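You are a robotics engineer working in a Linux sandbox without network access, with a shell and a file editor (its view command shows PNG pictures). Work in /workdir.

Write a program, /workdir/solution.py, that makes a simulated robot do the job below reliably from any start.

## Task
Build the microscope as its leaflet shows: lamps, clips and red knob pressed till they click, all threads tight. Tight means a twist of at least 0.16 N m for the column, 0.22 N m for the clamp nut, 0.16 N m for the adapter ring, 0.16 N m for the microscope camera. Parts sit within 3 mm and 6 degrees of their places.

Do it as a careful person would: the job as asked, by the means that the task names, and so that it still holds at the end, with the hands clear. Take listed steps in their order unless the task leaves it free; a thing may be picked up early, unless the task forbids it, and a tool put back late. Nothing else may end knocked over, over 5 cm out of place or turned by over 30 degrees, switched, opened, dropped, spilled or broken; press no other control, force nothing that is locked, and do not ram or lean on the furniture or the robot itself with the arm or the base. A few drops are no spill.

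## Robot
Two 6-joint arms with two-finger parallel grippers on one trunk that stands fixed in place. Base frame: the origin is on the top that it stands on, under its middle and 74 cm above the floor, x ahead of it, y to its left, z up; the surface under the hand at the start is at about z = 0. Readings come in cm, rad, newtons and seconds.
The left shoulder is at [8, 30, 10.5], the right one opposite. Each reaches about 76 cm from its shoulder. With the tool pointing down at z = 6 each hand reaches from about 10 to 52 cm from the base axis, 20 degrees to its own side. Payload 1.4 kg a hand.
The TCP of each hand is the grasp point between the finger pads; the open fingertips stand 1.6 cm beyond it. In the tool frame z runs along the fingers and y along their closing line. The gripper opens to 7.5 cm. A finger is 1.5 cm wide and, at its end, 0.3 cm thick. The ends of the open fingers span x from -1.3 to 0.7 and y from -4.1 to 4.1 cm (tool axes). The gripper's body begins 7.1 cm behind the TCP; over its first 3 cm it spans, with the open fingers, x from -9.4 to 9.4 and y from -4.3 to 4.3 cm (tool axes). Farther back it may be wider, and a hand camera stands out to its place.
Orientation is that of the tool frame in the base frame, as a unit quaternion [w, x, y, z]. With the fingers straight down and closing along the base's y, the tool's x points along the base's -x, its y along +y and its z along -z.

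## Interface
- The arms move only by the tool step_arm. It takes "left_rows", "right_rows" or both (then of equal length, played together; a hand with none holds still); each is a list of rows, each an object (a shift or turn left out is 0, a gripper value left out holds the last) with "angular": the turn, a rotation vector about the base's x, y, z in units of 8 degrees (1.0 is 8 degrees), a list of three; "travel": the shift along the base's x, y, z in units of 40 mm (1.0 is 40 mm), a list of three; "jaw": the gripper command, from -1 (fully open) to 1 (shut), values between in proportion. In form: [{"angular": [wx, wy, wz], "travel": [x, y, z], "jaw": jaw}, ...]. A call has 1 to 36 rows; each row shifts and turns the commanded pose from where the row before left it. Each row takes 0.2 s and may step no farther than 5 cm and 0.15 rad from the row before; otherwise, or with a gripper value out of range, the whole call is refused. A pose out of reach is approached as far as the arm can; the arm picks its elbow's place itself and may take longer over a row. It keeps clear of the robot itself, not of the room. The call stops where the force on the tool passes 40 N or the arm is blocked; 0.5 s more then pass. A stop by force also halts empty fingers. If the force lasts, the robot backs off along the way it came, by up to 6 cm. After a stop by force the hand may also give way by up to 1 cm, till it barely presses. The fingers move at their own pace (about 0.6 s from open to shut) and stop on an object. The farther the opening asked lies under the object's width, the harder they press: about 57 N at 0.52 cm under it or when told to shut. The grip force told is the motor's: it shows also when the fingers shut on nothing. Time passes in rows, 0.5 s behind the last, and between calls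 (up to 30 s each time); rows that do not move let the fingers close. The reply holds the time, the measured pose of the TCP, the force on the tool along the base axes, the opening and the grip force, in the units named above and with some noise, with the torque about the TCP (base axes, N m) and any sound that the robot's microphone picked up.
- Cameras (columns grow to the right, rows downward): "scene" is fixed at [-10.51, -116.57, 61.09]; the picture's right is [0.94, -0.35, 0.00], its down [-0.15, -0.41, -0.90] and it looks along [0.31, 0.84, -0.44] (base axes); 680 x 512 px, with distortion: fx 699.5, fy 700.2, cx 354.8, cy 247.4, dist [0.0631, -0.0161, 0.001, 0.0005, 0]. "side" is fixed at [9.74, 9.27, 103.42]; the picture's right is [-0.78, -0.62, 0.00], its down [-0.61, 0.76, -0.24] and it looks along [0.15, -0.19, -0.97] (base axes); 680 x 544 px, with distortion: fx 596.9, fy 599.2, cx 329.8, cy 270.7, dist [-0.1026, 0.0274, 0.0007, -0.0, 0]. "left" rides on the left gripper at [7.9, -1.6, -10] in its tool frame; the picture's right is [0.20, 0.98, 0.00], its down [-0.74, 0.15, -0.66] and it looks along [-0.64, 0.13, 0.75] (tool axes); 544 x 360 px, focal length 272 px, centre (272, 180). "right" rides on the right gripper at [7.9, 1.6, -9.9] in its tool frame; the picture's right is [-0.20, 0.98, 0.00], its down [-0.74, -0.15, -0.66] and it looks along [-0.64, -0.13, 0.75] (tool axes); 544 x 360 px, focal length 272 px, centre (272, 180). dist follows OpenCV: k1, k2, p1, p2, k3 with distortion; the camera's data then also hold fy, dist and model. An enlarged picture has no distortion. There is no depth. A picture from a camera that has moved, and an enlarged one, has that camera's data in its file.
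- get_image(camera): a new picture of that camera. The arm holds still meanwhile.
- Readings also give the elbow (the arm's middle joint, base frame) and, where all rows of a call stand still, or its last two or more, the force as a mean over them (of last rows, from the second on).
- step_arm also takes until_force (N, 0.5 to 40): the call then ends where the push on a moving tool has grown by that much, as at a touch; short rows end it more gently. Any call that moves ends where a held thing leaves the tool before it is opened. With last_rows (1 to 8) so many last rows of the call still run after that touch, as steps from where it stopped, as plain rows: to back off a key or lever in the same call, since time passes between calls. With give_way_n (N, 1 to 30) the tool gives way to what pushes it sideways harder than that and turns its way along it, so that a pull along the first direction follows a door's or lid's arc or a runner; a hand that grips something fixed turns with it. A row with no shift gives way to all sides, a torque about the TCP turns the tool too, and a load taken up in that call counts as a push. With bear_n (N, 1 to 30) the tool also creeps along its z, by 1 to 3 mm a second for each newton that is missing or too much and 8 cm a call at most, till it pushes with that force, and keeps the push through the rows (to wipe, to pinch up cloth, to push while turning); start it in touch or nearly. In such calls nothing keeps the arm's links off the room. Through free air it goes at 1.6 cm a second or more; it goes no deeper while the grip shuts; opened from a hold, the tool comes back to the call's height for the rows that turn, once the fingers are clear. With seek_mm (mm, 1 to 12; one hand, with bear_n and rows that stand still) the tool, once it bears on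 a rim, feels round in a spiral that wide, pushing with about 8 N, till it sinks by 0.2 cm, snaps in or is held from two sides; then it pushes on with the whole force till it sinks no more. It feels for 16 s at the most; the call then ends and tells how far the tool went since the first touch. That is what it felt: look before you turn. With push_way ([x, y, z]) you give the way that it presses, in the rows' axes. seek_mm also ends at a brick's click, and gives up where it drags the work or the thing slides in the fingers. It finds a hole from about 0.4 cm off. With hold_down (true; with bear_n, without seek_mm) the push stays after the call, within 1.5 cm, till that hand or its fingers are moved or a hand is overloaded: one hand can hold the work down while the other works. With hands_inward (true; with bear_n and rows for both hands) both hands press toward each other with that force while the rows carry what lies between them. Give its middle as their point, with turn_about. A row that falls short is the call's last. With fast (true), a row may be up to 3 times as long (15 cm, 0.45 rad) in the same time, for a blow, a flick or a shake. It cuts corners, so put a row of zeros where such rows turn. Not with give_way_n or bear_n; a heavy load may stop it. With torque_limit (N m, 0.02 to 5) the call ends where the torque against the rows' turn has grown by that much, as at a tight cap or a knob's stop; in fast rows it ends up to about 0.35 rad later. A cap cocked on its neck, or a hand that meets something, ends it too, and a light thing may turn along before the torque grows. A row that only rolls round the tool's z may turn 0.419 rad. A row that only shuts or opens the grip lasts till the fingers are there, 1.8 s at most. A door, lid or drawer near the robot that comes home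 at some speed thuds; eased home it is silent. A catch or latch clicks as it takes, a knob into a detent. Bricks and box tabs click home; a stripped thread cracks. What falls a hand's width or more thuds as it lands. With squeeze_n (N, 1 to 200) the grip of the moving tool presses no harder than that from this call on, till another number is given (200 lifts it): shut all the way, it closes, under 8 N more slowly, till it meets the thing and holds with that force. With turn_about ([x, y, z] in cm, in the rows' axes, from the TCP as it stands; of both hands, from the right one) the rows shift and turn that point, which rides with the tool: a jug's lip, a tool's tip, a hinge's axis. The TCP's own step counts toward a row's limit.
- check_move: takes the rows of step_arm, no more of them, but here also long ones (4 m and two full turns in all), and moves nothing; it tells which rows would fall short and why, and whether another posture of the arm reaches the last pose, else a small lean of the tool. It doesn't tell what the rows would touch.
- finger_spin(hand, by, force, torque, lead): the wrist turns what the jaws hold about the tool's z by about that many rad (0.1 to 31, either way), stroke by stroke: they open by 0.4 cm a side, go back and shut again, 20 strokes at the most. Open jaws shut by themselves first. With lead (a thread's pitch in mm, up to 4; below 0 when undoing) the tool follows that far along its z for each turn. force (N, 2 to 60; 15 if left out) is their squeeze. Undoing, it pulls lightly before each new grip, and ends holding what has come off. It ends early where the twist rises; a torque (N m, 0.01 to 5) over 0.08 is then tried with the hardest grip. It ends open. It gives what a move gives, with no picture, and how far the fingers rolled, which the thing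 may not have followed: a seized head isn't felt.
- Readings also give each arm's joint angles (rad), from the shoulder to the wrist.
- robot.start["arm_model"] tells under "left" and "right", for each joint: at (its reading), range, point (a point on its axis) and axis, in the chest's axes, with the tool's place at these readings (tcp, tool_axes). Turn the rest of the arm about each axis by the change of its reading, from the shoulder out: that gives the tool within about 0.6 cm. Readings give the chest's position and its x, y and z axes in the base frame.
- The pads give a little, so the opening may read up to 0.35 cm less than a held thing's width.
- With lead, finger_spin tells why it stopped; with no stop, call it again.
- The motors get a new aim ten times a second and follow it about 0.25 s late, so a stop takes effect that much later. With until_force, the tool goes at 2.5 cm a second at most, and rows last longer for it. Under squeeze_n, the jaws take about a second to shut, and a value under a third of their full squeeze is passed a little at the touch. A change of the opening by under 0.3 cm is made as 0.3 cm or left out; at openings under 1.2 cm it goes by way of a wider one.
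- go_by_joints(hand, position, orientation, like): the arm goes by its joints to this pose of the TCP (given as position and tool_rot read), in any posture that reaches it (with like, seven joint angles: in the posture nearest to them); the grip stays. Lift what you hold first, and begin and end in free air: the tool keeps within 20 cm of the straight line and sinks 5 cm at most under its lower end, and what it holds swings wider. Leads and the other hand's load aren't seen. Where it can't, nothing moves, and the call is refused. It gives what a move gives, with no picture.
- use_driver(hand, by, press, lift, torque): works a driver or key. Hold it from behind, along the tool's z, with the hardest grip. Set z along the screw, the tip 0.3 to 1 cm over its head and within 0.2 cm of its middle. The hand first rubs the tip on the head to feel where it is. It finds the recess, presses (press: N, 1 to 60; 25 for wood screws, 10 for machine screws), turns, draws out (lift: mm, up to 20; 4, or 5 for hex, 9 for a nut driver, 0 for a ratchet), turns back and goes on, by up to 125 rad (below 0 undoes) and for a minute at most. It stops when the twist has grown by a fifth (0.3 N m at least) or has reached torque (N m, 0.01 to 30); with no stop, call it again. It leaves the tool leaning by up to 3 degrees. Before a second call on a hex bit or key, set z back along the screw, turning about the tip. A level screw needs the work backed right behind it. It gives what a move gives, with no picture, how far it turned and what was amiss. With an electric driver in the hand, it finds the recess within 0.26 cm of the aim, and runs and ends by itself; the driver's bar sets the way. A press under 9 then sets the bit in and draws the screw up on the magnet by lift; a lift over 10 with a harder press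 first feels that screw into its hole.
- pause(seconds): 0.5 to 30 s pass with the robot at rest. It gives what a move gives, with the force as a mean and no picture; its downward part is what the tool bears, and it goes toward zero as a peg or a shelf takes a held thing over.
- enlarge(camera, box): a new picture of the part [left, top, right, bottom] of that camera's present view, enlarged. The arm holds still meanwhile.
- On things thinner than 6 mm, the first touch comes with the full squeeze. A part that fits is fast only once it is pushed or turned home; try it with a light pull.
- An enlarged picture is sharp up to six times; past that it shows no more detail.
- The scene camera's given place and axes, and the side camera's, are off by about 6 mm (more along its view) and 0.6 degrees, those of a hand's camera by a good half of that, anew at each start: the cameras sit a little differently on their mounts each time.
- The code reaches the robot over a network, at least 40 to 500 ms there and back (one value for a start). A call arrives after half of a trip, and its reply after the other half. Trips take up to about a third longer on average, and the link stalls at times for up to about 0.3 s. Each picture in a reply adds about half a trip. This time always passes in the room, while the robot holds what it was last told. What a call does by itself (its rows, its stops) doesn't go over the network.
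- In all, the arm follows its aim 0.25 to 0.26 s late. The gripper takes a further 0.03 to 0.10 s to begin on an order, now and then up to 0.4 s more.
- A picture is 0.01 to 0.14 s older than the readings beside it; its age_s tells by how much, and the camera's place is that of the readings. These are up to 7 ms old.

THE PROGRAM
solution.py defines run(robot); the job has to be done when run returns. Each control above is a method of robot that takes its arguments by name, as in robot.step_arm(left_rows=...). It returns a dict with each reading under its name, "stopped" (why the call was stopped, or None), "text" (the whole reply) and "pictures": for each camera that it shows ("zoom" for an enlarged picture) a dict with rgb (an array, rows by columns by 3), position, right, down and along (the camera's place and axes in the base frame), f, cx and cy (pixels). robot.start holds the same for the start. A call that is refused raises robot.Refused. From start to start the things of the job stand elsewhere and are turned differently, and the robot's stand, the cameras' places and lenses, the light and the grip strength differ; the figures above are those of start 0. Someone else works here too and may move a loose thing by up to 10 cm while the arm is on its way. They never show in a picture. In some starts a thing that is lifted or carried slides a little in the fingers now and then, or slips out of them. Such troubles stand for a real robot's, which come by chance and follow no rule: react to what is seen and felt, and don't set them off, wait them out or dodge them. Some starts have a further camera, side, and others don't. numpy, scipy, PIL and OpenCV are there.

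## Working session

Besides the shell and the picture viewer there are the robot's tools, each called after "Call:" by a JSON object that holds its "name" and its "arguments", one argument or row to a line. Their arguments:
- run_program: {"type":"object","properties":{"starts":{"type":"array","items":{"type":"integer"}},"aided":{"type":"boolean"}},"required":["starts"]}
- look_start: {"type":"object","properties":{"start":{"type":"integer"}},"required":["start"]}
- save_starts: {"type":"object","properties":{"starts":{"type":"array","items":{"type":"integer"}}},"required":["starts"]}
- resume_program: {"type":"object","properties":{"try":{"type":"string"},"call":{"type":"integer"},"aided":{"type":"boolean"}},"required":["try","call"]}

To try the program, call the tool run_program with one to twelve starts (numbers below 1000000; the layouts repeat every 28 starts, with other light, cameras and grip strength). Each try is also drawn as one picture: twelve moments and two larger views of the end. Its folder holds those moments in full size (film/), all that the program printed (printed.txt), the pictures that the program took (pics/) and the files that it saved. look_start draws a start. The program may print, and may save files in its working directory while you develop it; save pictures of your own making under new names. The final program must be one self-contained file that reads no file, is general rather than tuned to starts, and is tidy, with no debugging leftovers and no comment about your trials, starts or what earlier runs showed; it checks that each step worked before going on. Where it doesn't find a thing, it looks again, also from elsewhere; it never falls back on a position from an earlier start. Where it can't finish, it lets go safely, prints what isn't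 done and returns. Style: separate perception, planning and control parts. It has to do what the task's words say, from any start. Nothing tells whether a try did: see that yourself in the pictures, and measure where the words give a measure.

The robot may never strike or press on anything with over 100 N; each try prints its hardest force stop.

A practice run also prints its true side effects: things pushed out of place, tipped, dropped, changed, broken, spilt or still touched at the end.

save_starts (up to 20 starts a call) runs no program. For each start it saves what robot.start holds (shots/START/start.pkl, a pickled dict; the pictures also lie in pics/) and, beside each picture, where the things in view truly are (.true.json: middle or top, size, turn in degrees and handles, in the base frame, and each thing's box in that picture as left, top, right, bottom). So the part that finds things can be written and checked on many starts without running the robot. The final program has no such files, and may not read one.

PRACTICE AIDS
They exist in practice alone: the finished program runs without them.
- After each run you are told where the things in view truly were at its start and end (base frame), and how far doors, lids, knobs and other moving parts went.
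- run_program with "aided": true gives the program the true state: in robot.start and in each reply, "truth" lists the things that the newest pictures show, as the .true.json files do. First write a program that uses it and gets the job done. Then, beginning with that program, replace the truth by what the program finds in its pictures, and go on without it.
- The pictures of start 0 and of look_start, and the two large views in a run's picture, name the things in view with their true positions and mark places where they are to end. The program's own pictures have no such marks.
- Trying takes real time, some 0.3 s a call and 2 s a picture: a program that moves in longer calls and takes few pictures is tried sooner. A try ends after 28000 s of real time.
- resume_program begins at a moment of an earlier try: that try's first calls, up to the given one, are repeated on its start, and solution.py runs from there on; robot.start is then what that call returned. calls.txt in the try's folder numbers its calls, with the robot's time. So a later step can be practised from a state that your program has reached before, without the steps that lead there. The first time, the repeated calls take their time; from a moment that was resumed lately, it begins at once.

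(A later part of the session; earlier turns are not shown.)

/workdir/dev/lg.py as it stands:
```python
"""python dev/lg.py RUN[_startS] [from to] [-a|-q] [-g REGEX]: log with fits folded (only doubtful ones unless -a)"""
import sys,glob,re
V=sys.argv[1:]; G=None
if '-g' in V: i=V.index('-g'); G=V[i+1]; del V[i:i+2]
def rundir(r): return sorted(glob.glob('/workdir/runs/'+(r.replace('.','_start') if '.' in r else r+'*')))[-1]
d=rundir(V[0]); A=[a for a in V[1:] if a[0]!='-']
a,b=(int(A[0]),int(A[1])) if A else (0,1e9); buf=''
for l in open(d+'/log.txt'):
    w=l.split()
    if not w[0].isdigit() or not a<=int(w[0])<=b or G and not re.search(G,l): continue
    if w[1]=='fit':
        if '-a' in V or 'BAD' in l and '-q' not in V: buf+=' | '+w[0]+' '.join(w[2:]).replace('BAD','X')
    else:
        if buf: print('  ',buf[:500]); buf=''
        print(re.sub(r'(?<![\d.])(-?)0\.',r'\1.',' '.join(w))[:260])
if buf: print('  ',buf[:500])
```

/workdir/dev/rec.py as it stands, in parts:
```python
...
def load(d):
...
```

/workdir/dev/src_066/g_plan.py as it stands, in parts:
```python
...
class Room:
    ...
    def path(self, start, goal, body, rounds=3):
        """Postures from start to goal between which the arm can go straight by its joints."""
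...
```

```bash
cd /workdir && cat src/e_belief.py | sed -n 1,191p; grep -n "def measure" -A42 src/f_find.py | sed -n 1,150p
```

```text
from d_sight import *

# =====================================================================================
# Perception, part 2: one Kalman filter over the arms' errors and the places of things.
# =====================================================================================


def spread(shift, turn, about=(0, 0, 0)):
    """Covariance of a twist about a point, from standard deviations (cm, degrees), each one number or three."""
    root = carry(pose(about)) * np.r_[np.broadcast_to(shift, 3), np.broadcast_to(turn, 3) * DEG]
    return root @ root.T


class ArmError:
    """True joint angles less read ones: offsets, sag under weight, play, and a rest that drifts with posture."""

    DRIFT = np.array([0.05, 0.05, 0.05, 0.08, 0.08, 0.08]) * DEG
    DOUBT = np.r_[np.array([1.2, 1.5, 1.5, 2.0, 2.0, 2.0, 0.1, 0.15, 0.5, 0.5, 0.1, 0.05, 0.05]) * DEG, DRIFT]
    FREE_JOINTS = [0, 4, 5]

    def __init__(self, hand):
        self.hand, self.q, self.side_of_play = hand, None, np.zeros(6)
        self.x = np.zeros(len(self.DOUBT))

    def terms(self, q):
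        eye = np.eye(6)
        return np.c_[eye, np.diag(gravity_torques(self.hand, q))[:, 1:5],
                     np.diag(-self.side_of_play)[:, self.FREE_JOINTS], eye]

    def true_joints(self, q=None):
        q = self.q if q is None else q
        return q + self.terms(q) @ self.x

    def read_joints(self, true):
        q = true - self.terms(true) @ self.x
        return true - self.terms(q) @ self.x

    def slopes(self):
        _, points, axes = chain(self.hand, self.true_joints())
        return np.c_[np.cross(points, axes), axes].T @ self.terms(self.q)


class Belief:
    """Frames hang on each other, on the table (None) or on a wrist (the hand's name)."""

    def __init__(self):
        self.cov, self.slots = np.zeros((0, 0)), {}
        self.local, self.parent, self.lost = {}, {}, set()
        self.errors = {hand: ArmError(hand) for hand in SIDE}
        self.opening = dict.fromkeys(SIDE, OPEN)
        for hand in SIDE:
            self.renew(hand, np.diag(ArmError.DOUBT ** 2))
            self.put(hand + " fingers", np.eye(4), spread(0.04, 0.1), hand)
            self.put(hand + " eye", CAMERA_MOUNT[hand], spread((0.19, 0.19, 0.42), 0.25), hand)
        for name in ON_TABLE:
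            self.put(name, np.eye(4), spread(1, 1))
            self.forget(name)
        for name, local in ON_TRAY.items():
            self.put(name, local, spread((0.15, 0.15, 0.03), 2.5 if "lamp" in name else (0.5, 0.5, 2.5)), "tray")

    def renew(self, name, cov):
        if name not in self.slots:
            self.slots[name] = slice(len(self.cov), len(self.cov) + len(cov))
            self.cov = np.pad(self.cov, (0, len(cov)))
        slot = self.slots[name]
        self.cov[slot], self.cov[:, slot] = 0, 0
        self.cov[slot, slot] = cov

    def put(self, name, local, doubt, parent=None):
        """Set a frame afresh on its parent."""
        self.renew(name, doubt)
        self.local[name], self.parent[name] = local, parent
        self.lost.discard(name)

    def hang(self, name, parent):
        """Hang a frame on another parent where it is."""
        change = self.slopes(name, parent)
        self.local[name], self.parent[name] = inv(self.place(parent)) @ self.place(name), parent
        slot = self.slots[name]
        self.cov[slot] = change @ self.cov
        self.cov[:, slot] = self.cov @ change.T

    def loosen(self, name, doubt):
        self.cov[self.slots[name], self.slots[name]] += doubt

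    def forget(self, name):
        self.local[name], self.parent[name] = self.place(name), None
        self.lost.add(name)

    def knows(self, name):
        return self.root(name) not in self.lost

    def names(self):
        return [name for name in self.local if kind(name) in SHAPES and self.knows(name)]

    def riders(self, name):
        """The things that hang on a thing, also by way of others."""
        children = [child for child, parent in self.parent.items() if parent == name and kind(child) in SHAPES]
        return children + [rider for child in children for rider in self.riders(child)]

    def with_fittings(self, name):
        """The shape of a thing together with the low things on it."""
        fittings = [(shape_of(rider), self.local[rider]) for rider in self.riders(name) if self.parent[rider] == name]
        return Shape(*shape_of(name).solids, *[solid.moved(local) for shape, local in fittings for solid in shape.solids
                                               if apply(local, shape.skin(1.0))[:, 2].max() < 7.8])

    def lineage(self, name):
        """A frame and all that it hangs on, down to a thing on the table or a hand."""
        return [name] if name in SIDE or self.parent[name] is None else [name, *self.lineage(self.parent[name])]

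    def root(self, name):
        return self.lineage(name)[-1]

    def clashing(self, shape, place):
        """The known things that a shape would run into."""
        skin = apply(place, shape.skin(1.0))
        return [name for name in self.names() if shape_of(name).distance(self.place(name), skin, 0) < -0.25]

    def held(self, hand):
        return [name for name in self.names() if self.root(name) == hand]

    def things(self, leave_out=()):
        return [(shape_of(name), self.place(name)) for name in self.names() if name not in leave_out]

    def hand_things(self, hand, tool=None, opening=None):
        tool = self.place(hand + " fingers") if tool is None else tool
        opening = round(self.opening[hand] if opening is None else opening, 1)
        return [(fingers_shape(opening), tool), (palm_shape(opening), tool)]

    def arm_things(self, hand, q=None, opening=None):
        q = self.errors[hand].true_joints() if q is None else q
        tool = chain(hand, q)[0]
        return [*self.hand_things(hand, tool, opening), (camera_shape(hand), tool), *link_things(hand, q)]

    def place(self, name):
        if name is None:
            return np.eye(4)
        if name in SIDE:
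            return chain(name, self.errors[name].true_joints())[0]
        return self.place(self.parent[name]) @ self.local[name]

    def world_slopes(self, name):
        slopes = np.zeros((6, len(self.cov)))
        while name is not None and name not in SIDE:
            slopes[:, self.slots[name]] = carry(self.place(name))
            name = self.parent[name]
        if name is not None:
            slopes[:, self.slots[name]] = self.errors[name].slopes()
        return slopes

    def slopes(self, name, seen_from):
        """How the state moves a frame against another one, as a twist of the first."""
        return carry(inv(self.place(name))) @ (self.world_slopes(name) - self.world_slopes(seen_from))

    def doubt(self, name, seen_from):
        slopes = self.slopes(name, seen_from)
        return slopes @ self.cov @ slopes.T

    def read_joints(self, hand, q):
        error = self.errors[hand]
        if error.q is not None and np.abs(q - error.q).max() < 0.0015:
            return
        if error.q is not None:
            error.side_of_play = np.clip(error.side_of_play + (q - error.q) / (0.15 * DEG), -1, 1)
            kept = np.exp(-np.abs(q - error.q) / 0.25 - np.abs(q - error.q).max() / 0.6)
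            rows = np.arange(self.slots[hand].stop - 6, self.slots[hand].stop)
            error.x[-6:] *= kept
            self.cov[rows] *= kept[:, None]
            self.cov[:, rows] *= kept
            self.cov[rows, rows] += (1 - kept ** 2) * ArmError.DRIFT ** 2 + (q != error.q) * 0.0003 ** 2
        error.q = q

    def shift(self, x):
        for name, slot in self.slots.items():
            if name in SIDE:
                self.errors[name].x += x[slot]
            else:
                self.local[name] = self.local[name] @ twist(x[slot])

    def fuse(self, name, seen_from, relative, information, pull=np.zeros(6)):
        """Take in a measurement of a frame's place in another frame."""
        total = np.zeros(len(self.cov))
        for _ in range(3):
            slopes = self.slopes(name, seen_from)
            miss = untwist(inv(self.place(name)) @ self.place(seen_from) @ relative) + slopes @ total
            gain = self.cov @ slopes.T @ np.linalg.inv(np.eye(6) + information @ slopes @ self.cov @ slopes.T)
            step = gain @ (information @ miss + pull) - total
            self.shift(step)
            total += step
        self.cov = self.cov - gain @ information @ slopes @ self.cov
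        self.cov = (self.cov + self.cov.T) / 2
203:    def measure(self, view, name, least=0.62):
204-        """Fit a known thing in a view and take the result in if it is sound."""
205-        fit = self.fit(view, name)
206-        fit.sound = fit.count >= 25 and fit.share >= least and fit.surprise < 5.5
207-        if fit.sound:
208-            self.accept(name, fit)
209-            self.gone.discard(name)
210-        elif fit.count >= 50 and fit.share < 0.09 and self.belief.parent[name] is None:
211-            self.gone.add(name)
212-        if fit.sound or fit.count > 100:
213-            (self.seen if fit.sound else self.missed).add(self.belief.root(name))
214-        return fit
215-
216:    def measure_widely(self, view, name):
217-        """Fit a thing that may lie some way off the place where it is believed to be."""
218-        arms = [link for link in self.belief.lineage(name) if link in ARMS and self.belief.parent[link] == "base"]
219-        slack = [(name, spread((0.07, 0.07, 0.25) if arms else 0.35, 3))] + [(arm, spread(0, (0, 0, 4))) for arm in arms]
220-        for link, more in slack:
221-            self.belief.loosen(link, more)
222-        found = self.measure(view, name, 0.7).sound
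223-        for link, more in () if found else slack:
224-            self.belief.loosen(link, -more)
225-        return found
226-
227:    def measure_turned(self, view, name):
228-        """Fit a thing that is on its spot, but may have been turned any way."""
229-        belief, parent = self.belief, self.belief.parent[name]
230-        local, doubt = belief.local[name], belief.doubt(name, parent)
231-
232-        def share_at(yaw):
233-            belief.put(name, local @ upright(0, 0, 0, yaw), spread((0.1, 0.1, 0.2), (2, 2, 6)), parent)
234-            fit = self.fit(view, name)
235-            return fit.share * min(1, fit.count / 120)
236-
237-        share_at(max(np.arange(0, 360, 15) * DEG, key=share_at))
238-        found = self.measure(view, name, 0.78).sound
239-        if not found:
240-            belief.put(name, local, doubt, parent)
241-        return found
242-
243:    def measure_fingers(self, view):
244-        name, opening = view.hand + " fingers", self.belief.opening[view.hand]
245-        fit = self.fit(view, name, fingers_shape(round(opening, 2)), rim_only=True)
246-        if fit.share > 0.75 and fit.surprise < 5.5:
247-            self.accept(name, fit)
248-
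249:    def measure_all(self, view):
250-        """Fit the known things that a view shows fairly large, the surest first."""
251-        belief = self.belief
252-        shown = [name for name in belief.names()
253-                 if view.inside(view.project(apply(belief.place(name), shape_of(name).middle)), -20)
254-                 and shape_of(name).reach > 12 * view.pixel_size(belief.place(name)[:3, 3])]
255-        return {name: self.measure(view, name, 0.7) for name in sorted(shown, key=lambda n: -shape_of(n).reach)}
256-
257-    def landed(self, place, middle, eye):
258-        """A place on the table, moved along the line of sight onto the tray or the base if one of them is there."""
259-        belief, middle = self.belief, apply(place, middle)
260-        for floor, (*size, level) in FLOORS.items():
261-            lift = (eye - middle) * level / (eye - middle)[2]
262-            if belief.knows(floor) and (np.abs(apply(inv(belief.place(floor)), middle + lift)[:2]) < size).all():
263-                return shifted(place, lift)
264-        return place
265-
266-    def sightings(self, view, name, shape, quest):
267-        """The places where a view may show a thing, as (likeness, fit), the likeliest first."""
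268-        belief, eye, others, found = self.belief, view.hand + " eye", self.belief.things(), []
269-        view.camera = belief.place(eye)
270-        free = free_map(view, view.hidden_by + others, 2.4 if quest.has_fallen else -np.inf)
271-        for rests in quest.poses:
272-            for place in scan(view, shape, rests, quest.area, free):
273-                place = self.landed(place, shape.middle, view.camera[:3, 3]) if quest.has_fallen else place
274-                if all(shape_of(other).reach < shape.reach or quest.has_fallen and other in FLOORS
275-                       for other in belief.clashing(shape, place)):
276-                    belief.put(name, place, quest.doubt(shape, place, 0.1 * shape.reach + 0.2, 4))
277-                    fit = Fit(view, shape, place, belief.doubt(name, eye), others)
278-                    fit.rest, fit.doubt, fit.odds = place, belief.doubt(name, eye), quest.odds(fit.place)
279-                    found.append((fit.odds * likeness(fit, shape, others), fit))
280-                    belief.forget(name)
281-        return sorted(found, key=lambda sighting: -sighting[0])
282-
283-    def closer_look(self, view, shape, sightings):
284-        """The best of the sightings round the first one as an enlarged picture shows them: likeness, old fit and new fit."""
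285-        belief, (best, first), found = self.belief, sightings[0], []
286-        others = belief.things([name for name in belief.clashing(shape, first.place) if shape_of(name).reach < shape.reach])
287-        close = self.close_up(view.hand, apply(first.place, shape.skin(1.0)), 1.5)
288-        for merit, rival in sightings[:6]:
289-            if merit > 0.6 * best and np.linalg.norm(apply(rival.place, shape.middle) - apply(first.place, shape.middle)) < 2:
290-                fit = Fit(close, shape, rival.place, rival.doubt / 10, others)
291-                found.append((rival.odds * likeness(fit, shape, others), rival, fit))
```

```bash
cd /workdir && python dev/lg.py 066.147 640 770 | cut -c1-170 | head -120
```

```text
641 TAKE screen bracket right 18.93 .00 -1.10 (13.5, .88)
    | 642r screen bracket 289 0.15/4.1 X | 643r screen bracket 251 0.06/0.5 X
648 at grasp [-.01 .01 .07 .03 -.06 -.05]
649 width 1.71 1.76
651 remeasured right 1 [ -.01 .16 .29 1.56 5.78 -15.43]
654 remeasured left [ -.01 -. .29 1.65 5.72 -14.43]
655 lowered .00 [ .01 .02 .08 .11 .33 -.02] [-1.1 .4 2.1]
657 squaring [-.03 -.02 .13 .31 .62 .18]
660 let go [-.03 -.02 .13 .31 .62 .18]
    | 662r focus arm 18 1.00/0.3 X | 662r screen bracket 265 0.02/0.5 X
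662 END screen bracket [-.09 -. -.21 .97 3.13 -1.95]
662 SAVED screen bracket wall 1471 cpu 210
664 TAKE washer right 35.00 84.00 -.30 (0, 0)
669 at grasp [ .11 -.03 -.03 .22 .11 .08]
670 width 2.87 3.00
672 in hand True [-.02 .19 -.01 -.36 .65 .08] force [ .2 -.4 -1.8]
    | 675r screen bracket 300 0.29/1.6 X
676 remeasured right 1 [ .11 .03 2.69 -.43 -.68 -.03]
    | 678l washer 24 0.88/0.8 X
679 remeasured left [ .15 .11 2.68 -.25 -.9 -.09]
    | 681l focus arm 147 0.34/1.3 X
682 aligned [ .01 -.04 1.53 -.44 -.48 .06]
683 lowered .90 [ .02 .08 .93 .25 -.2 .04] [4.6 3.7 5. ]
686 let go [ .02 .08 .93 .25 -.2 .04]
    | 688r focus arm 13 0.85/0.6 X | 688r screen bracket 300 0.40/1.2 X | 688r washer 228 0.57/2.9 X
688 END washer [ .01 .11 -.17 1.01 .47 -. ]
688 SAVED washer wall 1536 cpu 217
690 TAKE nut left 14.00 48.00 .50 (0, 0)
697 at grasp [-.03 . .03 -.02 -.18 -. ]
698 width 3.46 3.60
700 in hand True [-.15 -.11 .08 .32 .78 .08] force [-.2 -1.5 -.9]
700 DETOUR [24. 10. .] -90.00 None
    | 702l tray 146 0.25/1.4 X | 702l base 152 0.56/1.8 X | 702l knob 39 0.54/0.4 X
705 aside [-.03 -.1 .25 .07 .16 .15]
712 TAKE nut right 35.00 156.00 .50 (0, 0)
720 at grasp [-.04 .01 .09 .08 -.26 .16]
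721 width 3.43 3.60
723 in hand True [-.12 .02 .2 -.71 .33 .13] force [-.3 -2.2 -1. ]
    | 725r screen bracket 300 0.29/0.8 X | 726r screen bracket 139 0.39/0.8 X
726 remeasured right 1 [-.13 -.35 2.7 -.23 -.1 .78]
    | 728l screen bracket 123 0.46/1.4 X
729 remeasured left [-.08 -.28 2.7 -.25 .03 .67]
    | 731l screen bracket 210 0.49/3.6 X | 732r screen bracket 300 0.39/2.9 X | 732r column 22 0.95/0.1 X
734 aligned [.02 .04 1.98 .09 .2 .05]
735 lowered .65 [-.01 -. .85 .07 .37 .01] [2.3 1.6 2.7]
738 let go [-.01 -. .85 .07 .37 .01]
    | 739l screen bracket 214 0.50/2.9 X | 740r screen bracket 265 0.39/2.6 X
740 END nut [-. -.04 .77 -.32 -.14 -. ]
742 TAKE screen bracket right -21.00 .00 -1.10 (13.5, .88)
    | 743r screen bracket 150 0.13/0.4 X | 744r screen bracket 150 0.15/0.4 X | 746r screen bracket 216 0.12/0.2 X
750 TROUBLE the right hand doesn't get to its hold
750 SAVED trouble750 wall 1645 cpu 245
754 TAKE screen bracket right 11.93 180.00 -1.10 (13.5, .88)
    | 755r column 20 1.00/1.7 X | 755r screen bracket 269 0.55/4.2 X | 755r nut 83 0.05/0.1 X | 755r collar 23 1.00/0.2 X | 756r focus arm 28 0.38/0.4 X | 756r nut 171 0.
762 at grasp [-.06 -.18 .04 .22 -.18 -.28]
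763 width 1.71 1.76
    | 764r focus arm 12 1.00/1.0 X | 764r nut 12 0.11/0.1 X | 765r nut 25 0.17/0.1 X
765 remeasured right 1 [ .08 -.42 .74 -1.35 22.49 5.65]
    | 767l screen bracket 239 0.93/5.7 X | 767l focus arm 278 0.32/1.1 X | 767l nut 62 0.24/1.4 X | 767l washer 26 0.15/0.7 X | 768l focus arm 300 0.25/1.8 X | 768l lamp 
768 remeasured left [-.18 -.47 1.36 -4.25 22.69 5.37]
```

```bash
cd /workdir && for f in runs/0{58,66,57,56,55}_start*/log.txt; do echo "$(dirname $f | cut -d/ -f2): $(grep -B8 'END screen bracket' $f | grep -E 'let go|END screen' | sed 's/^[0-9]* //; s/END screen bracket/END/' | tr '\n' ' ' | cut -c1-260)"; done 2>/dev/null | head -70
```

```text
058_start112: let go [-0.05 -0.01  0.11  0.19  0.3   0.31] END [-0.09 -0.01 -0.09 -0.69 -1.27  0.18] 
058_start113: let go [-0.14 -0.12  0.2  -0.96  0.62  0.3 ] END [-0.09 -0.01  0.1  -1.13  0.84  0.04] 
058_start114: let go [-0.03 -0.02  0.09  0.95 -0.15  0.03] END [-0.13 -0.    0.03 -0.8   0.91 -0.16] 
058_start115: let go [ 0.   -0.11 -0.   -0.15  0.53  0.29] END [-0.03 -0.06 -0.15  0.13  0.18 -0.06] 
058_start116: 
058_start117: let go [-0.02  0.07  0.17  0.63  0.24  0.08] END [-0.07  0.05  0.15 -1.2   2.29  2.18] 
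058_start118: let go [-0.02 -0.01  0.22  0.23  0.04  0.08] END [-0.02 -0.07  0.14 -0.96  1.48  0.4 ] 
058_start119: let go [-0.1   0.08  0.18  0.32  0.02  0.28] END [-0.17  0.02  0.13  0.72  3.1   0.74] 
058_start120: let go [-0.04  0.02  0.11 -0.03  0.01  0.15] END [-0.14 -0.02  0.09 -0.23  2.32  0.43] 
058_start121: let go [ 0.04 -0.03  0.14 -0.17  0.43 -0.11] END [-0.02  0.03  0.12  0.14  1.92 -0.53] 
058_start122: let go [ 0.02  0.    0.11  0.15 -0.04 -0.16] END [-0.01 -0.01  0.03 -2.3   1.88 -0.08] 
058_start123: let go [-0.11  0.11  0.08  0.15 -0.04  0.33] END [-0.11  0.01  0.   -1.2   0.61  0.98] 
066_start136: let go [-0.11 -0.    0.19 -0.09  0.64  0.33] END [-0.08  0.    0.06  0.1   0.68  0.13] 
066_start137: let go [-0.    0.01  0.17 -0.09  0.07 -0.06] END [-0.08  0.    0.1  -0.93  2.28 -0.01] 
066_start138: let go [ 0.07 -0.01  0.3   0.24 -0.26 -0.17] END [-0.05  0.06  0.06 -0.4  -0.25 -0.15] 
066_start139: let go [ 0.   -0.01  0.19  0.31 -0.04  0.13] END [-0.11 -0.03  0.16  0.47  2.48  0.03] 
066_start140: let go [ 0.05  0.03  0.16 -1.3   1.27 -0.11] END [-0.05  0.04 -0.01  0.26 -0.05 -0.31] 
066_start141: let go [-0.05 -0.03  0.19  0.24 -0.3  -0.09] END [-0.07 -0.03  0.03  0.37 -1.34 -0.01] 
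066_start142: let go [-0.1   0.11  0.12 -0.    0.07 -0.  ] END [-0.13  0.06  0.02  0.42  0.73  0.26] 
066_start143: let go [-0.03 -0.    0.11  0.13  0.14  0.  ] END [-0.11  0.02  0.01 -0.97  0.65 -0.15] 
066_start144: let go [-0.02 -0.04  0.11  0.48 -0.18  0.36] END [-0.02 -0.07 -0.02 -1.05 -1.05 -0.43] 
066_start145: let go [-0.08  0.07  0.16  0.73  0.2   0.14] END [-0.13  0.02  0.14 -0.18  2.7   0.59] 
066_start146: let go [-0.04 -0.04  0.15  0.43  0.35  0.11] END [-0.09  0.    0.07  0.94  0.36 -0.67] 
066_start147: let go [-0.02  0.02  0.16  0.21  0.15  0.16] END [-0.12  0.01 -0.    2.03 -0.65  4.04] END [ -0.07  -0.01  -0.09   1.51  -2.79 -11.21] let go [-0.03 -0.02  0.13  0.31  0.62  0.18] END [-0.09 -0.   -0.21  0.97  3.13 -1.95] 
057_start*: 
056_start111: let go [-0.07  0.02  0.14  0.35 -0.05 -0.05] END [-0.06  0.06  0.08  1.83 -0.31  3.27] let go [0.13 0.01 0.11 0.25 0.72 0.08] END [ -0.04  -0.07   0.05  -0.72  -0.63 -15.68] END [  0.01  -0.04  -0.03   2.39  -3.33 -13.08] END [-0.08  0.05  0.14  2.72  1.64 -6.
056_start56: let go [-0.04  0.    0.16  0.47  0.1   0.22] END [-0.1   0.   -0.01  1.29 -1.51 -0.24] 
056_start57: 
056_start58: let go [-0.13 -0.02  0.14  1.26 -0.19 -0.11] END [-0.11 -0.02  0.05  0.51  0.67 -0.08] 
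056_start60: let go [0.05 0.03 0.14 0.24 0.22 0.18] END [-0.05 -0.01 -0.12  1.18 -1.31  0.33] 
056_start62: let go [-0.04  0.01  0.22  0.17 -0.03  0.16] END [-0.06 -0.06  0.17 -1.57  2.56  0.61] 
056_start67: let go [-0.09  0.1   0.13  0.1   0.17 -0.14] END [-0.11  0.05  0.01 -0.91  0.66  0.42] 
056_start70: 
056_start71: let go [-0.04  0.09  0.16  0.21  0.28 -0.07] END [-0.01  0.03  0.04 -0.77 -0.91  0.04] 
056_start72: let go [-0.02  0.    0.15  0.02  0.08  0.09] END [-0.02  0.01  0.07  1.44 -1.07  2.64] 
056_start80: let go [-0.06 -0.02  0.17 -0.56  0.24  0.24] END [-0.08  0.    0.08 -1.26  1.24  0.16] 
056_start81: 
055_start53: 
```

```bash
cd /workdir && python dev/lg.py 066.137 520 660 | cut -c1-170 | head -90; grep -n "screen bracket\|\"column\"\|\"washer\"\|\"nut\"" -A4 src/c_kit.py | head -60
```

```text
520 nudged [ .18 .07 .24 .63 -.17 .35] [1.36 1.4 1.86]
    | 521l spacer 105 0.41/0.4 X | 521l focus arm 300 0.30/1.4 X | 521l focus arm 300 0.70/0.9 X | 522r base 75 0.00/0.0 X | 522r column 70 0.47/0.7 X | 522r lamp 2 29 0.
522 squaring [ .09 .03 .3 -.62 1.16 1.44]
    | 530r lamp bracket 23 0.54/1.1 X | 530r spacer 17 0.41/0.4 X | 530r column 56 0.45/1.2 X
530 squaring [ .02 .04 .14 -.38 1.24 -.1 ]
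533 let go [ .02 .04 .14 -.38 1.24 -.1 ]
    | 534l spacer 21 1.00/0.5 X
535 END focus arm [ .01 .07 .06 .25 -.53 .42]
535 SAVED focus arm wall 1358 cpu 173
538 TAKE screen bracket right 35.00 144.00 .25 (0, 0)
    | 539r lens 223 0.43/2.5 X
544 at grasp [-.03 .1 .04 -.28 .07 -. ]
545 width 3.16 3.40
547 in hand True [ .14 -.08 .02 -.08 -.25 .27] force [-.6 . -.8]
    | 549r nut 23 0.85/0.4 X | 550r column 68 0.45/2.1 X
550 remeasured right 1 [-.08 -.08 4. -1.09 -.34 .02]
    | 552l focus arm 229 0.69/1.2 X
553 remeasured left [ .02 -.1 3.89 -.98 -.42 .71]
    | 558r spacer 12 1.00/1.7 X | 558r column 26 0.08/0.1 X
558 aligned [-.02 -.02 2.13 . .03 .03]
559 lowered .69 [-.05 -.03 .83 -.19 .08 -.02] [ .9 -.6 -.8]
560 lowered .00 [-.01 -.02 .19 -.09 .06 .01] [ 2.2 -.7 1. ]
562 squaring [-. .01 .17 -.09 .07 -.06]
565 let go [-. .01 .17 -.09 .07 -.06]
    | 567r spacer 14 1.00/0.0 X
567 END screen bracket [-.08 . .1 -.93 2.28 -.01]
567 SAVED screen bracket wall 1412 cpu 179
568 TAKE washer right 28.00 72.00 -.30 (0, 0)
573 at grasp [ .05 -.03 .1 -.31 .47 -.07]
574 width 2.67 3.00
576 in hand True [ . .05 .24 .4 .65 -.17] force [-.3 -.1 -.9]
    | 578r column 48 0.69/0.6 X
579 remeasured right 1 [-.11 -.05 2.9 -.15 -.08 .42]
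    | 581l focus arm 114 0.68/1.2 X | 581l washer 20 0.85/0.8 X
582 remeasured left [-.11 .01 2.88 -.25 -.07 .52]
    | 584l screen bracket 213 0.54/4.8 X
587 aligned [-.03 -.02 2.04 -.1 -.01 .08]
588 lowered .90 [-.02 .07 1.56 1.41 -.23 .08] [-.2 .2 3.6]
589 nudged [-.02 .02 .87 .33 -.07 .08] [-.15 .32 1.75]
592 let go [-.02 .02 .87 .33 -.07 .08]
    | 593l screen bracket 193 0.12/0.9 X | 594r screen bracket 284 0.31/1.3 X
594 END washer [-.04 . -.12 3.71 -2.27 .06]
594 SAVED washer wall 1479 cpu 187
597 TAKE nut right 42.00 24.00 .50 (0, 0)
    | 598r lens 300 0.21/1.0 X
605 at grasp [ .23 -.01 .01 .03 .29 -.33]
606 width 3.47 3.60
608 in hand True [ .05 . .12 -.31 -.4 -.16] force [-.4 -.8 -.8]
    | 610r screen bracket 300 0.18/0.6 X | 610r washer 74 0.54/0.3 X | 611r screen bracket 173 0.48/0.7 X
611 remeasured right 1 [ .18 .24 2.25 -.23 .43 .26]
    | 613l screen bracket 126 0.35/1.3 X | 613l washer 21 0.24/0.8 X | 614l screen bracket 32 0.50/1.8 X | 614l washer 90 0.56/2.4 X
614 remeasured left [ .18 .18 2.27 -.22 .38 .2 ]
    | 616l screen bracket 139 0.35/0.6 X | 616l washer 125 0.28/2.4 X | 617r screen bracket 300 0.40/1.5 X | 617r washer 209 0.56/1.7 X
620 aligned [-.03 .05 1.85 .03 -.28 .15]
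621 lowered .65 [ .1 -.03 .72 -.08 -.51 -.14] [-1.6 -2.8 -4. ]
624 let go [ .1 -.03 .72 -.08 -.51 -.14]
    | 625l screen bracket 121 0.40/1.3 X | 625l washer 132 0.16/0.9 X | 625l column 16 0.88/0.6 X | 626r screen bracket 300 0.45/1.5 X
626 END nut [ .03 .03 .76 -.3 .12 -. ]
628 TAKE screen bracket right -28.00 .00 -1.10 (13.5, .88)
    | 629r tray 112 0.50/0.3 X | 629r screen bracket 182 0.16/0.4 X | 630r lamp bracket 23 0.39/0.8 X | 630r collar 22 1.00/0.2 X | 630r column 14 1.00/0.5 X | 630r scree
633 TROUBLE the screen bracket is not where it should be
633 SAVED trouble633 wall 1546 cpu 197
    | 638r base 292 0.66/3.0 X | 638r focus arm 47 0.60/1.2 X | 638r clip 1 18 0.89/0.3 X | 639r column 18 1.00/0.5 X | 639r clip 1 95 0.53/0.6 X | 641r base 83 0.67/0.4 
646 TROUBLE no way to turn the nut
646 SAVED trouble646 wall 1583 cpu 208
650 TROUBLE no way to turn the nut
650 SAVED trouble650 wall 1590 cpu 210
654 TROUBLE no way to turn the nut
654 SAVED trouble654 wall 1594 cpu 212
654 SAVED crash wall 1594 cpu 212
13:ARMS, ARM_LENGTH = ("lamp bracket", "focus arm", "screen bracket"), 10.0
14-
15-SHAPES = {
16-    "base": Shape(
17-        slab((-8, 8), (-11, 11), (0.48, 2.0), 1.49, WHITE, 0.18),
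--
40:    "column": Shape(Lathe([(0, 0), (1.41, 0), (1.41, 4.97), (1.0, 4.97), (1.0, 17.98), (0.7, 18.28), (0.38, 18.28),
41-                           (0.38, 19.86), (0.3, 19.98), (0, 19.98)], STEEL)),
42-    "collar": Shape(tube(1.05, 1.78, (0, 1.18), BLUE)),
43-    "lamp bracket": Shape(
44-        tube(1.04, 1.7, (0, 1.96), SLATE), box((-1.0, 1.0), (-6.8, -1.4), (0, 1.12), SLATE),
--
55:    "screen bracket": Shape(
56-        tube(1.04, 1.7, (0, 1.56), BLACK), box((1.3, 15.43), (-1.15, 1.15), (0, 0.66), BLACK),
57-        *[box((3.5, 15.43), y, (0.66, 1.76), BLACK) for y in ((-1.15, -0.74), (0.74, 1.15))],
58-        *[box(x, (-1.15, 1.15), (0.66, 1.76), BLACK) for x in ((3.5, 3.92), (15.02, 15.43))]),
59:    "washer": Shape(tube(0.45, 1.5, (0, 0.28), BRASS)),
60:    "nut": Shape(Lathe([(0, 0), (1.19, 0), (1.19, 0.8), (1.8, 0.8), (1.8, 2.08), (1.6, 2.28), (0, 2.28)], BLACK)),
61-    "lens": Shape(Lathe([(0, 0), (1.5, 0), (1.5, 1.0), (1.9, 1.42), (1.9, 1.86), (1.9, 2.08), (1.9, 5.97), (2.2, 5.97),
62-                         (2.2, 6.48), (1.71, 6.48), (1.71, 8.89), (1.21, 8.89), (1.21, 9.34), (1.09, 9.46),
63-                         (0.9, 9.46), (0, 9.46)], BLACK,
64-                        paint={4: BRASS, 6: STEEL, 7: STEEL, 8: STEEL, 11: STEEL, 12: STEEL, 13: STEEL})),
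--
77:    "plate": upright(*TRAY_PLATE, 1.5), "washer": upright(*TRAY_WASHER, 1.5), "column": upright(*TRAY_COLUMN, 0.6),
78-    "monitor": upright(*TRAY_MONITOR, 0.8),
79-    **{f"lamp {i + 1}": upright(*at, 1.9) for i, at in enumerate(TRAY_LAMPS)},
80-    **{f"clip {i + 1}": upright(*at, 1.6) for i, at in enumerate(TRAY_CLIPS)}}
81-ON_TABLE = {"base": (-90, 24), "tray": (-90, 24), "focus arm": (-90, 30), "lamp bracket": (-90, 30),
82:            "screen bracket": (-90, 36), "ring light": (0, 0), "lens": (0, 0), "camera": (0, 87), "collar": (0, 0),
83:            "knob": (0, 0), "spacer": (0, 0), "nut": (0, 0), "adapter": (0, 0)}
84-
85-
86-def kind(name):
87-    return name.rstrip(" 12")
```

```bash
cd /workdir && cat dev/ov.py; cat t98.py | head -40; cat t14.py | head -30; sed -n 150,203p src/f_find.py; sed -n 60,188p src/d_sight.py
```

```text
"""python dev/ov.py RUN n n n : pictures with fit overlays -> v/a.png"""
import sys,glob; sys.path[:0]=['/workdir/dev','/workdir']
from rec import *
from mont import mont
d=sorted(glob.glob('/workdir/runs/'+(sys.argv[1].replace('.','_start') if '.' in sys.argv[1] else sys.argv[1]+'*')))[-1]; L=load(d); n0=int(open(d+'/log.txt').readline().split()[0]) if 0 else 0
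import os
if os.path.exists(d+'/n0'): n0=int(open(d+'/n0').read())
if os.path.exists('/workdir/v/a.png'): os.remove('/workdir/v/a.png')
P=sorted(e[0] for e in L if e[1] in('get_image','enlarge')); used=[]
ims=[]; labs=[]; plain='-p' in sys.argv
for n in [int(a)-n0 for a in sys.argv[2:] if a[0]!='-']:
    n=min([k for k in P if k not in used],key=lambda k:abs(k-n-.1)); used.append(n)
    im=cv2.imread(glob.glob(f'{d}/im/{n:04d}_*')[0]); im=(255*(im/255.)**.85).astype(np.uint8)
    for e in L:
        if e[1]=='note' and e[2].get('n')==n and not plain:
            for p,ok in zip(e[2]['px'],e[2]['ok']): cv2.circle(im,tuple((p*16).round().astype(int).tolist()),10,(0,255,0) if ok else (255,0,255),-1,cv2.LINE_AA,4)
    ims.append(im); labs.append(str(n+n0))
cv2.imwrite('/workdir/v/a.png',mont(ims,min(3,len(ims)) if len(ims)!=4 else 2,1 if len(ims)<3 else .8,labs))
from t14 import *
from rec import load
import glob
def state(run,call,tag):
    b,B=offline(run,tag)
    d=glob.glob('runs/'+run.replace('.','_start'))[0]
    for n,name,kw,r in load(d):
        if n<=call and 'left_joint angles' in r: last=r
    for h in SIDE:
        B.errors[h].q=np.delete(last[h+'_joint angles'],2); B.opening[h]=last[h+'_finger_gap']
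    B.read_joints('left',B.errors['left'].q); B.read_joints('right',B.errors['right'].q)
    return b,B
if __name__=='__main__':
  for run,call,tag in (('059.132',61,'trouble126'),('059.135',55,'knob'),('059.125',58,'knob'),('058.113',51,'knob'),('058.115',51,'knob'),('058.117',62,'knob'),('058.121',70,'knob')):
    b,B=state(run,call,tag)
    seat=seat_of(B,'knob',1.8)
    B.put('knob',inv(B.place('left fingers'))@seat,spread(0.1,1),'left fingers')
    hold=inv(seat)@B.place('left')
    print(run,'left',B.place('left')[:3,3],'right',B.place('right')[:3,3],b.arms['right'].joints,'seat',seat[:3,3])
    stops=[seat_of(B,'knob',z)@hold for z in np.linspace(2.24,0,4)]
    b.keep_free('left',stops+[shifted(stops[-1],-5*EZ)])
    points=np.vstack([points_of('knob',seat_of(B,'knob',1.04)),points_of('knob',seat)])
    first=unit(B.place('left eye')[:3,3]-points.mean(0))
    dislike=lambda way:3*(way@first)**2+2*abs(way[2]-0.4)
    room=b.room('right',swept=b.swept,apart=4.0)
    t=time.time()
    for k,q in zip(range(10),viewpoints(room,points,20,dislike,B.things(['knob'])+B.arm_things('left'))):
        r=b.room('right')
        try: r.path(b.arms['right'].joints,q,r.body(),1); ok=True
        except NoWay: ok=False
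        eye=apply(chain('right',q)[0],B.local['right eye'][:3,3])
        print('  ',k,q,eye,ok,'%.2f'%share_seen(eye,points,B.things(['knob'])+B.arm_things('left')),'%.1f'%(time.time()-t))
        if ok: break
import sys,glob; sys.path.insert(0,'dev')
from devrun import *
from fake import Fake
def offline(run,tag='crash'):
    d=sorted(glob.glob('/workdir/runs/'+(run.replace('.','_start') if '.' in run else run+'*')))[-1]; S=pickle.load(open(f'{d}/state_{tag}.pkl','rb'))
    S['belief'].lost=getattr(S['belief'],'lost',set()); S['attrs'].setdefault('sought',{})
    b=Builder(Fake(0)); b.belief=b.eyes.belief=S['belief']
    for k,v in S['attrs'].items(): setattr(b,k.replace('screwed','homed'),v)
    for h,a in b.arms.items(): a.belief=b.belief; a.error=b.belief.errors[h]
    return b,b.belief
if __name__=='__main__':
    b,B=offline('026'); l=b.load; room=b.room('left'); body=room.body()
    place=upright(16,2,0,-60*DEG); q=joints_for('left',shifted(place@l.hold,3*EZ)); q0=b.arms['left'].joints
    print(q0,q,room.clearance(q0,body),room.clearance(q,body),b.room('left',other_arm=False).clearance(q,body), b.arms['right'].tool[:3,3],knuckle_out('left',q))
    for s in np.linspace(0,1,11): print('%.1f'%room.clearance(q0+s*(q-q0),body),end=' ')
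    print([(n,B.place(n)[:3,3].round()) for n in B.names() if B.parent[n] is None])
    t=time.time()
    try: print(len(room.path(q0,q,body)))
    except NoWay: print('no')
    print(time.time()-t)
    def doubt(self, shape, place, shift, yaw):
        """Unless it stands on the table, a thing may lean on something."""
        if not self.has_fallen or is_standing(place):
            return in_plane(place, shift, yaw)
        about = carry(pose(shape.middle))
        return about @ in_plane(place, shift, yaw, 0.4, 11) @ about.T


class Eyes:
    """Takes pictures with the hands' cameras and keeps the belief in step with them."""

    def __init__(self, robot, belief):
        self.robot, self.belief = robot, belief
        self.seen, self.missed, self.gone = set(), set(), set()

    def view(self, picture, hand):
        belief = self.belief
        return View(picture, hand, belief.place(hand + " eye"), self.in_the_way(hand))

    def in_the_way(self, hand):
        """What a hand's camera sees of the robot."""
        belief = self.belief
        own_arm = link_things(hand, belief.errors[hand].true_joints())[:2]
        return [*belief.hand_things(hand), *own_arm, *belief.arm_things(OTHER[hand]), (MAST, np.eye(4))]

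    def picture(self, hand):
        return self.view(self.robot.get_image(camera=hand)["pictures"][hand], hand)

    def close_up(self, hand, points, margin=1.0):
        """An enlarged picture round some points."""
        local = apply(inv(self.belief.place(hand + " eye")), points)
        pixels = PICTURE / 2 + FOCAL * local[:, :2] / np.maximum(local[:, 2:], 1)
        size = np.ptp(pixels, axis=0) + 2 * margin * FOCAL / max(local[:, 2].min(), 5)
        size = PICTURE * np.clip((size / PICTURE).max(), 1 / 5, 1)
        if size[0] > 0.8 * PICTURE[0]:
            return self.picture(hand)
        corner = np.clip((pixels.min(0) + pixels.max(0) - size) / 2, 0, PICTURE - size)
        reply = self.robot.enlarge(camera=hand, box=[int(a) for a in (*corner, *(corner + size))])
        return self.view(reply["pictures"]["zoom"], hand)

    def fit(self, view, name, shape=None, **options):
        belief, eye = self.belief, view.hand + " eye"
        view.camera = belief.place(eye)
        view.hidden_by = self.in_the_way(view.hand)
        if name.endswith("fingers"):
            view.hidden_by = view.hidden_by[1:]
        return Fit(view, shape or shape_of(name), belief.place(name), belief.doubt(name, eye),
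                   belief.things([name]), **options)

    def accept(self, name, fit):
        view = fit.view
        self.belief.fuse(name, view.hand + " eye", inv(view.camera) @ fit.place, fit.information, fit.pull)

    def measure(self, view, name, least=0.62):
        points, tangents = shape.edges(place, eye, 3.0 * scale)
        keep = np.flatnonzero(view.inside(view.project(apply(place, points)), 4))
        keep = keep[thinned(len(keep), 3 * most)]
        points, tangents = points[keep], tangents[keep]
        world = apply(place, points)
        pixels = view.project(world)
        normals = unit(view.project(world + 0.01 * tangents @ place[:3, :3].T) - pixels)[:, ::-1] * (1, -1)
        probes = np.vstack([pixels + k * normals for k in (0, -1.2, 1.2, -2.6, 2.6)])
        things = [(shape, place), *around, *view.hidden_by]
        length, which, colour = (a.reshape(5, len(points), *a.shape[1:]) for a in cast(things, eye, view.rays(probes)))
        depth = np.linalg.norm(world - eye, axis=1)
        covered = (which[1:] > 0) & (length[1:] < depth - 0.3 - 6 * scale)
        seen = (length[0] > depth - 0.06 - 2 * scale) & ~covered.any(0)
        tone = np.log(colour + 25)
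        step = tone[2] - tone[1]
        steady = (np.abs(tone[3] - tone[1]).max(1) < 0.12) & (np.abs(tone[4] - tone[2]).max(1) < 0.12)
        free = (which[1] < 0) != (which[2] < 0)
        dark = np.where((which[1] < 0)[:, None], colour[2], colour[1]).max(1) < 90
        step[free] = np.where(dark[free, None], np.where(which[1, free] < 0, -0.5, 0.5)[:, None], 0)
        strength = np.linalg.norm(step, axis=1)
        jump = np.abs(np.minimum(length[1], 1e3) - np.minimum(length[2], 1e3)) > 0.6 + 12 * scale
        plain = free if rim_only else free | (strength > 0.2) | jump & (strength > 0.1)
        keep = np.flatnonzero(seen & steady & plain)
        keep = keep[thinned(len(keep), most)]
        self.view, self.points, self.normals = view, points[keep], normals[keep]
        self.firm = (free | (np.abs(colour[2] - colour[1]).max(1) > 40))[keep]
        self.step = np.where((strength[keep] > 0.45)[:, None], unit(step[keep]), 0)

    def strength(self, change):
        return np.where(self.step.any(1), np.maximum((change * self.step).sum(-1), 0), np.linalg.norm(change, axis=-1))

    def response(self, pixels, width=1.0):
        """How well, from 0 to 1, the picture shows each edge at these pixels (..., edge, 2), give or take a width."""
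        across = 0.8 * width * self.normals
        change = self.strength(self.view.sample(pixels + across) - self.view.sample(pixels - across))
        return np.minimum(change / (0.2 * width ** 0.3), 1)

    def match(self, pixels, span):
        """For each edge the offset along its normal of the likeliest step in the picture (nan if none)."""
        offsets = np.arange(-np.ceil(span) - 1, np.ceil(span) + 1.01, 0.5)
        spots = pixels + offsets[:, None, None] * self.normals
        along, level = self.normals[:, ::-1] * (1, -1), self.view.level
        r = self.strength(sum(self.view.sample(spots + k * along + 0.8 * self.normals, level)
                              - self.view.sample(spots + k * along - 0.8 * self.normals, level) for k in (-1, 0, 1)) / 3)
        peak = (r[1:-1] >= r[:-2]) & (r[1:-1] > r[2:]) & (r[1:-1] > 0.022)
        near = np.exp(-0.5 * (offsets[1:-1, None] / (0.6 * span + 0.5)) ** 2)
        merit = np.where(peak, np.sqrt(np.minimum(r[1:-1], 0.25)) * near, 0)
        best, column = merit.argmax(0) + 1, np.arange(len(pixels))
        a, b, c = r[best - 1, column], r[best, column], r[best + 1, column]
        found = offsets[best] + 0.25 * (a - c) / np.minimum(a - 2 * b + c, -1e-9)
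        return np.where(merit.max(0) > 0, found, np.nan)


def thinned(count, most):
    return np.linspace(0, count - 1, min(count, most)).astype(int)


class Fit:
    """A shape's place as a picture shows it, starting from a guess and the guess's covariance.

    place is the result, information and pull its weight and gradient as twists of the shape, share the part
    of its edges that were found, and surprise how far it lies from the guess in standard deviations."""

    def __init__(self, view, shape, guess, doubt, around=(), rim_only=False):
        self.view, self.place, self.share, self.count, self.surprise = view, guess, 0.0, 0, 0.0
        scale = view.pixel_size(apply(guess, shape.middle))
        self.tolerance = max(1.0, 0.04 / scale)
        left = self.hunt(shape, doubt, around, rim_only)
        outline = Outline(view, shape, self.place, around, 150, rim_only)
        if len(outline.points) < 12:
            return
        weight = np.linalg.inv(doubt + 1e-9 * np.eye(6))
        slopes = np.einsum("ni,nij->nj", outline.normals, view.motion(self.place, outline.points))
        span = min(2.5 * np.sqrt(np.einsum("ni,ij,nj->n", slopes, left, slopes).max()), 14)
        for span in np.geomspace(max(span, 3 * self.tolerance), 2 * self.tolerance, 3 if span < 7 else 5):
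            outline = Outline(view, shape, self.place, around, 300, rim_only)
            if len(outline.points) < 12:
                return
            offsets = outline.match(view.project(apply(self.place, outline.points)), span)
            slopes = np.einsum("ni,nij->nj", outline.normals, view.motion(self.place, outline.points))
            found, offsets = np.isfinite(offsets), np.nan_to_num(offsets)
            away, x = untwist(inv(guess) @ self.place), np.zeros(6)
            for width in (0.6, 0.4, 0.3, 0.3):
                w = found / (1 + ((offsets - slopes @ x) / (width * span)) ** 2) ** 2 / (0.45 * span) ** 2
                self.information = slopes.T @ (slopes * w[:, None])
                x = np.linalg.solve(self.information + weight, slopes.T @ (w * offsets) - weight @ away)
            self.place, misses = self.place @ twist(x), offsets - slopes @ x
        self.pull, self.count = slopes.T @ (w * misses), len(misses)
        self.share = np.average(found & (np.abs(misses) < self.tolerance), weights=0.2 + 0.8 * outline.firm)
        self.surprise = np.sqrt((away + x) @ weight @ (away + x))
        self.blur(shape, scale)

    def hunt(self, shape, doubt, around, rim_only):
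        """Try the outline at the places that the doubt allows, from coarse to fine; tells the doubt that is left."""
        for _ in range(4):
            values, vectors = np.linalg.eigh(doubt)
            root = vectors * np.sqrt(np.maximum(values, 0))
            outline = Outline(self.view, shape, self.place, around, 100, rim_only)
            if len(outline.points) < 12:
                break
            slopes = np.einsum("ni,nij->nj", outline.normals, self.view.motion(self.place, outline.points)) @ root
            _, gains, ways = np.linalg.svd(slopes / np.sqrt(len(slopes)), full_matrices=False)
            if gains[0] < 1.3 * self.tolerance:
                break
            step = 1.3
            while np.prod(1 + 2 * np.floor(3.2 * gains / step)) > 9000:
                step *= 1.15
            counts = np.floor(3.2 * gains / step)
            grid = np.stack(np.meshgrid(*[np.arange(-n, n + 1) * step / gain for n, gain in zip(counts, gains + 1e-9)]), -1)
            grid = grid.reshape(-1, 6)[(grid.reshape(-1, 6) ** 2).sum(1) < 13]
            twists = grid @ ways @ root.T
            turns = Rotation.from_rotvec(twists[:, 3:]).as_matrix()
            pixels = self.view.project(apply(self.place, outline.points @ turns.transpose(0, 2, 1) + twists[:, None, :3]))
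            merit = outline.response(pixels, max(1.0, 0.55 * step)).mean(1) - 0.008 * (grid ** 2).sum(1)
            self.place = self.place @ twist(twists[merit.argmax()])
            root = root @ ways.T * np.minimum(1, 0.6 * step / (gains + 1e-9))
            doubt = root @ root.T
        return doubt

    def blur(self, shape, scale):
        """Allow for errors that all edges share: those of the shape's measures and of the picture's sharpness."""
        sight = shape.middle - apply(inv(self.place), self.view.camera[:3, 3])
        slack = np.hypot(0.012, 0.12 * scale)
        floor = np.diag(np.repeat([slack, 1.3 * slack / shape.reach], 3) ** 2)
        floor[:3, :3] += np.outer(sight, sight) * (1.3 * slack / shape.reach) ** 2
        floor[3:, 3:] += np.diag(shape.vague ** 2)
        about = carry(pose(shape.middle))
        soften = np.linalg.inv(np.eye(6) + self.information @ about @ floor @ about.T)
        self.information, self.pull = soften @ self.information, soften @ self.pull
```

```bash
cd /workdir && cat dev/rec.py; sed -n 1,45p src/d_sight.py; python - <<'E'
import sys; sys.path[:0]=['dev','.']
from rec import *
L=load('runs/066_start147')
for e in L:
    if e[0] in (743,744,745,746,747,748,749) and e[1]!='note':
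        print(e[0],e[1],{k:(v if k not in('left_rows','right_rows') else len(v)) for k,v in e[2].items()},{k:v for k,v in e[3].items() if k in('right_position','right_ft_force','stopped','pictures','f','cx','cy','pic')}, list(e[3])[:30] if e[0]==744 else '')
E
```

```text
"""dev only: record every call"""
import pickle, time, numpy as np, cv2, os
class Rec:
    def __init__(s, robot):
        s._r=robot; s.start=robot.start; s.Refused=robot.Refused; s.f=open('rec.pkl','wb'); s.n=0
        os.makedirs('im',exist_ok=True); s._save('start',{},robot.start)
    def _save(s,name,kw,r):
        d=dict(r); d['pictures']={}
        for c,p in r.get('pictures',{}).items():
            p=dict(p); fn=f'im/{s.n:04d}_{c}.jpg'; cv2.imwrite(fn,p.pop('rgb')[:,:,::-1],[cv2.IMWRITE_JPEG_QUALITY,98,cv2.IMWRITE_JPEG_SAMPLING_FACTOR,cv2.IMWRITE_JPEG_SAMPLING_FACTOR_444]); p['file']=fn; d['pictures'][c]=p
        pickle.dump((s.n,name,kw,d),s.f); s.f.flush(); s.n+=1
    def note(s,**kw):
        pickle.dump((s.n,'note',kw,{}),s.f); s.f.flush()
    def __getattr__(s,name):
        f=getattr(s._r,name)
        def g(**kw):
            r=f(**kw); s._save(name,kw,r); return r
        return g
def load(d):
    out=[]
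    with open(d+'/rec.pkl','rb') as f:
        while True:
            try: e=pickle.load(f)
            except EOFError: break
            for p in e[3].get('pictures',{}).values(): p['file']=d+'/'+p['file']
            out.append(e)
    return out
def pic(p):
    p=dict(p); p['rgb']=cv2.imread(p['file'])[:,:,::-1].copy(); return p
from c_kit import *

# =====================================================================================
# Perception, part 1: pictures, and shapes fitted to their edges.
# =====================================================================================


class View:
    """One picture of a hand's camera."""

    def __init__(self, picture, hand, camera, hidden_by=()):
        self.rgb, self.hand, self.camera, self.hidden_by = picture["rgb"], hand, camera, list(hidden_by)
        self.f, self.centre = float(picture["f"]), np.array([picture["cx"], picture["cy"]]) - 0.5
        self.size = np.array(self.rgb.shape[1::-1])
        self.tone = cv2.GaussianBlur(np.log(self.rgb.astype(np.float32) + 25), (0, 0), 0.8)
        self.level = cv2.GaussianBlur(self.rgb.astype(np.float32) / 255, (0, 0), 0.7)

    def reduced(self, times):
        small = cv2.resize(self.rgb, None, fx=1 / times, fy=1 / times, interpolation=cv2.INTER_AREA)
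        cx, cy = (self.centre + 0.5) / times
        return View(dict(rgb=small, f=self.f / times, cx=cx, cy=cy), self.hand, self.camera, self.hidden_by)

    def project(self, points):
        c = apply(inv(self.camera), points)
        return self.centre + self.f * c[..., :2] / np.maximum(c[..., 2:], 1e-3)

    def rays(self, pixels):
        return unit(np.c_[(pixels - self.centre) / self.f, np.ones(len(pixels))]) @ self.camera[:3, :3].T

    def inside(self, pixels, margin=2):
        return ((pixels > margin) & (pixels < self.size - 1 - margin)).all(-1)

    def sample(self, pixels, image=None):
        image = self.tone if image is None else image
        flat = pixels.reshape(-1, 2).astype(np.float32)
        padded = np.vstack([flat, np.zeros((-len(flat) % 1024 or 1024, 2), np.float32)]).reshape(-1, 1024, 2)
        values = cv2.remap(image, padded, None, cv2.INTER_LINEAR, borderMode=cv2.BORDER_REPLICATE)
        return values.reshape(padded.size // 2, -1)[:len(flat)].reshape(*pixels.shape[:-1], values[0, 0].size)

    def motion(self, place, points):
        """How the pixels of a thing's points move with a twist of the thing: (point, 2, 6)."""
        local = inv(self.camera) @ place
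        c = apply(local, points)
        slope = np.zeros((len(c), 2, 3))
        slope[:, 0, 0] = slope[:, 1, 1] = 1
743 get_image {'camera': 'right'} {'stopped': None, 'pictures': {'right': {'position': array([ 28.96, -19.17,  20.01]), 'right': array([ 0.081 , -0.3344,  0.939 ]), 'down': array([-0.2669, -0.9149, -0.3028]), 'along': array([ 0.9603, -0.2261, -0.1634]), 'f': 272.4, 'cx': 272.0, 'cy': 180.0, 'age_s': 0.022, 'file': 'runs/066_start147/im/0743_right.jpg'}}} 
744 get_image {'camera': 'right'} {'stopped': None, 'pictures': {'right': {'position': array([ 28.96, -19.17,  20.01]), 'right': array([ 0.0811, -0.3344,  0.939 ]), 'down': array([-0.2669, -0.9149, -0.3028]), 'along': array([ 0.9603, -0.226 , -0.1634]), 'f': 272.4, 'cx': 272.0, 'cy': 180.0, 'age_s': 0.014, 'file': 'runs/066_start147/im/0744_right.jpg'}}} ['stopped', 'text', 'taken', 'pictures']
745 step_arm {'right_rows': 3} {'stopped': None, 'right_position': [42.45, -21.1, 15.3], 'right_ft_force': [-0.3, -4.4, 7.4], 'pictures': {}} 
746 get_image {'camera': 'right'} {'stopped': None, 'pictures': {'right': {'position': array([ 30.84, -17.33,  18.75]), 'right': array([ 0.1124, -0.4666,  0.8773]), 'down': array([-0.4088, -0.8264, -0.3872]), 'along': array([ 0.9057, -0.3151, -0.2836]), 'f': 272.4, 'cx': 272.0, 'cy': 180.0, 'age_s': 0.025, 'file': 'runs/066_start147/im/0746_right.jpg'}}} 
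747 step_arm {'right_rows': 5} {'stopped': None, 'right_position': [45.42, -21.08, 14.8], 'right_ft_force': [-1.1, -6.9, 9.5], 'pictures': {}} 
748 step_arm {'right_rows': 3} {'stopped': None, 'right_position': [45.46, -20.96, 14.61], 'right_ft_force': [1.1, -8.6, 14.9], 'pictures': {}} 
749 step_arm {'right_rows': 1} {'stopped': None, 'right_position': [45.45, -20.98, 14.7], 'right_ft_force': [1.7, -9.0, 5.9], 'pictures': {}} 
```

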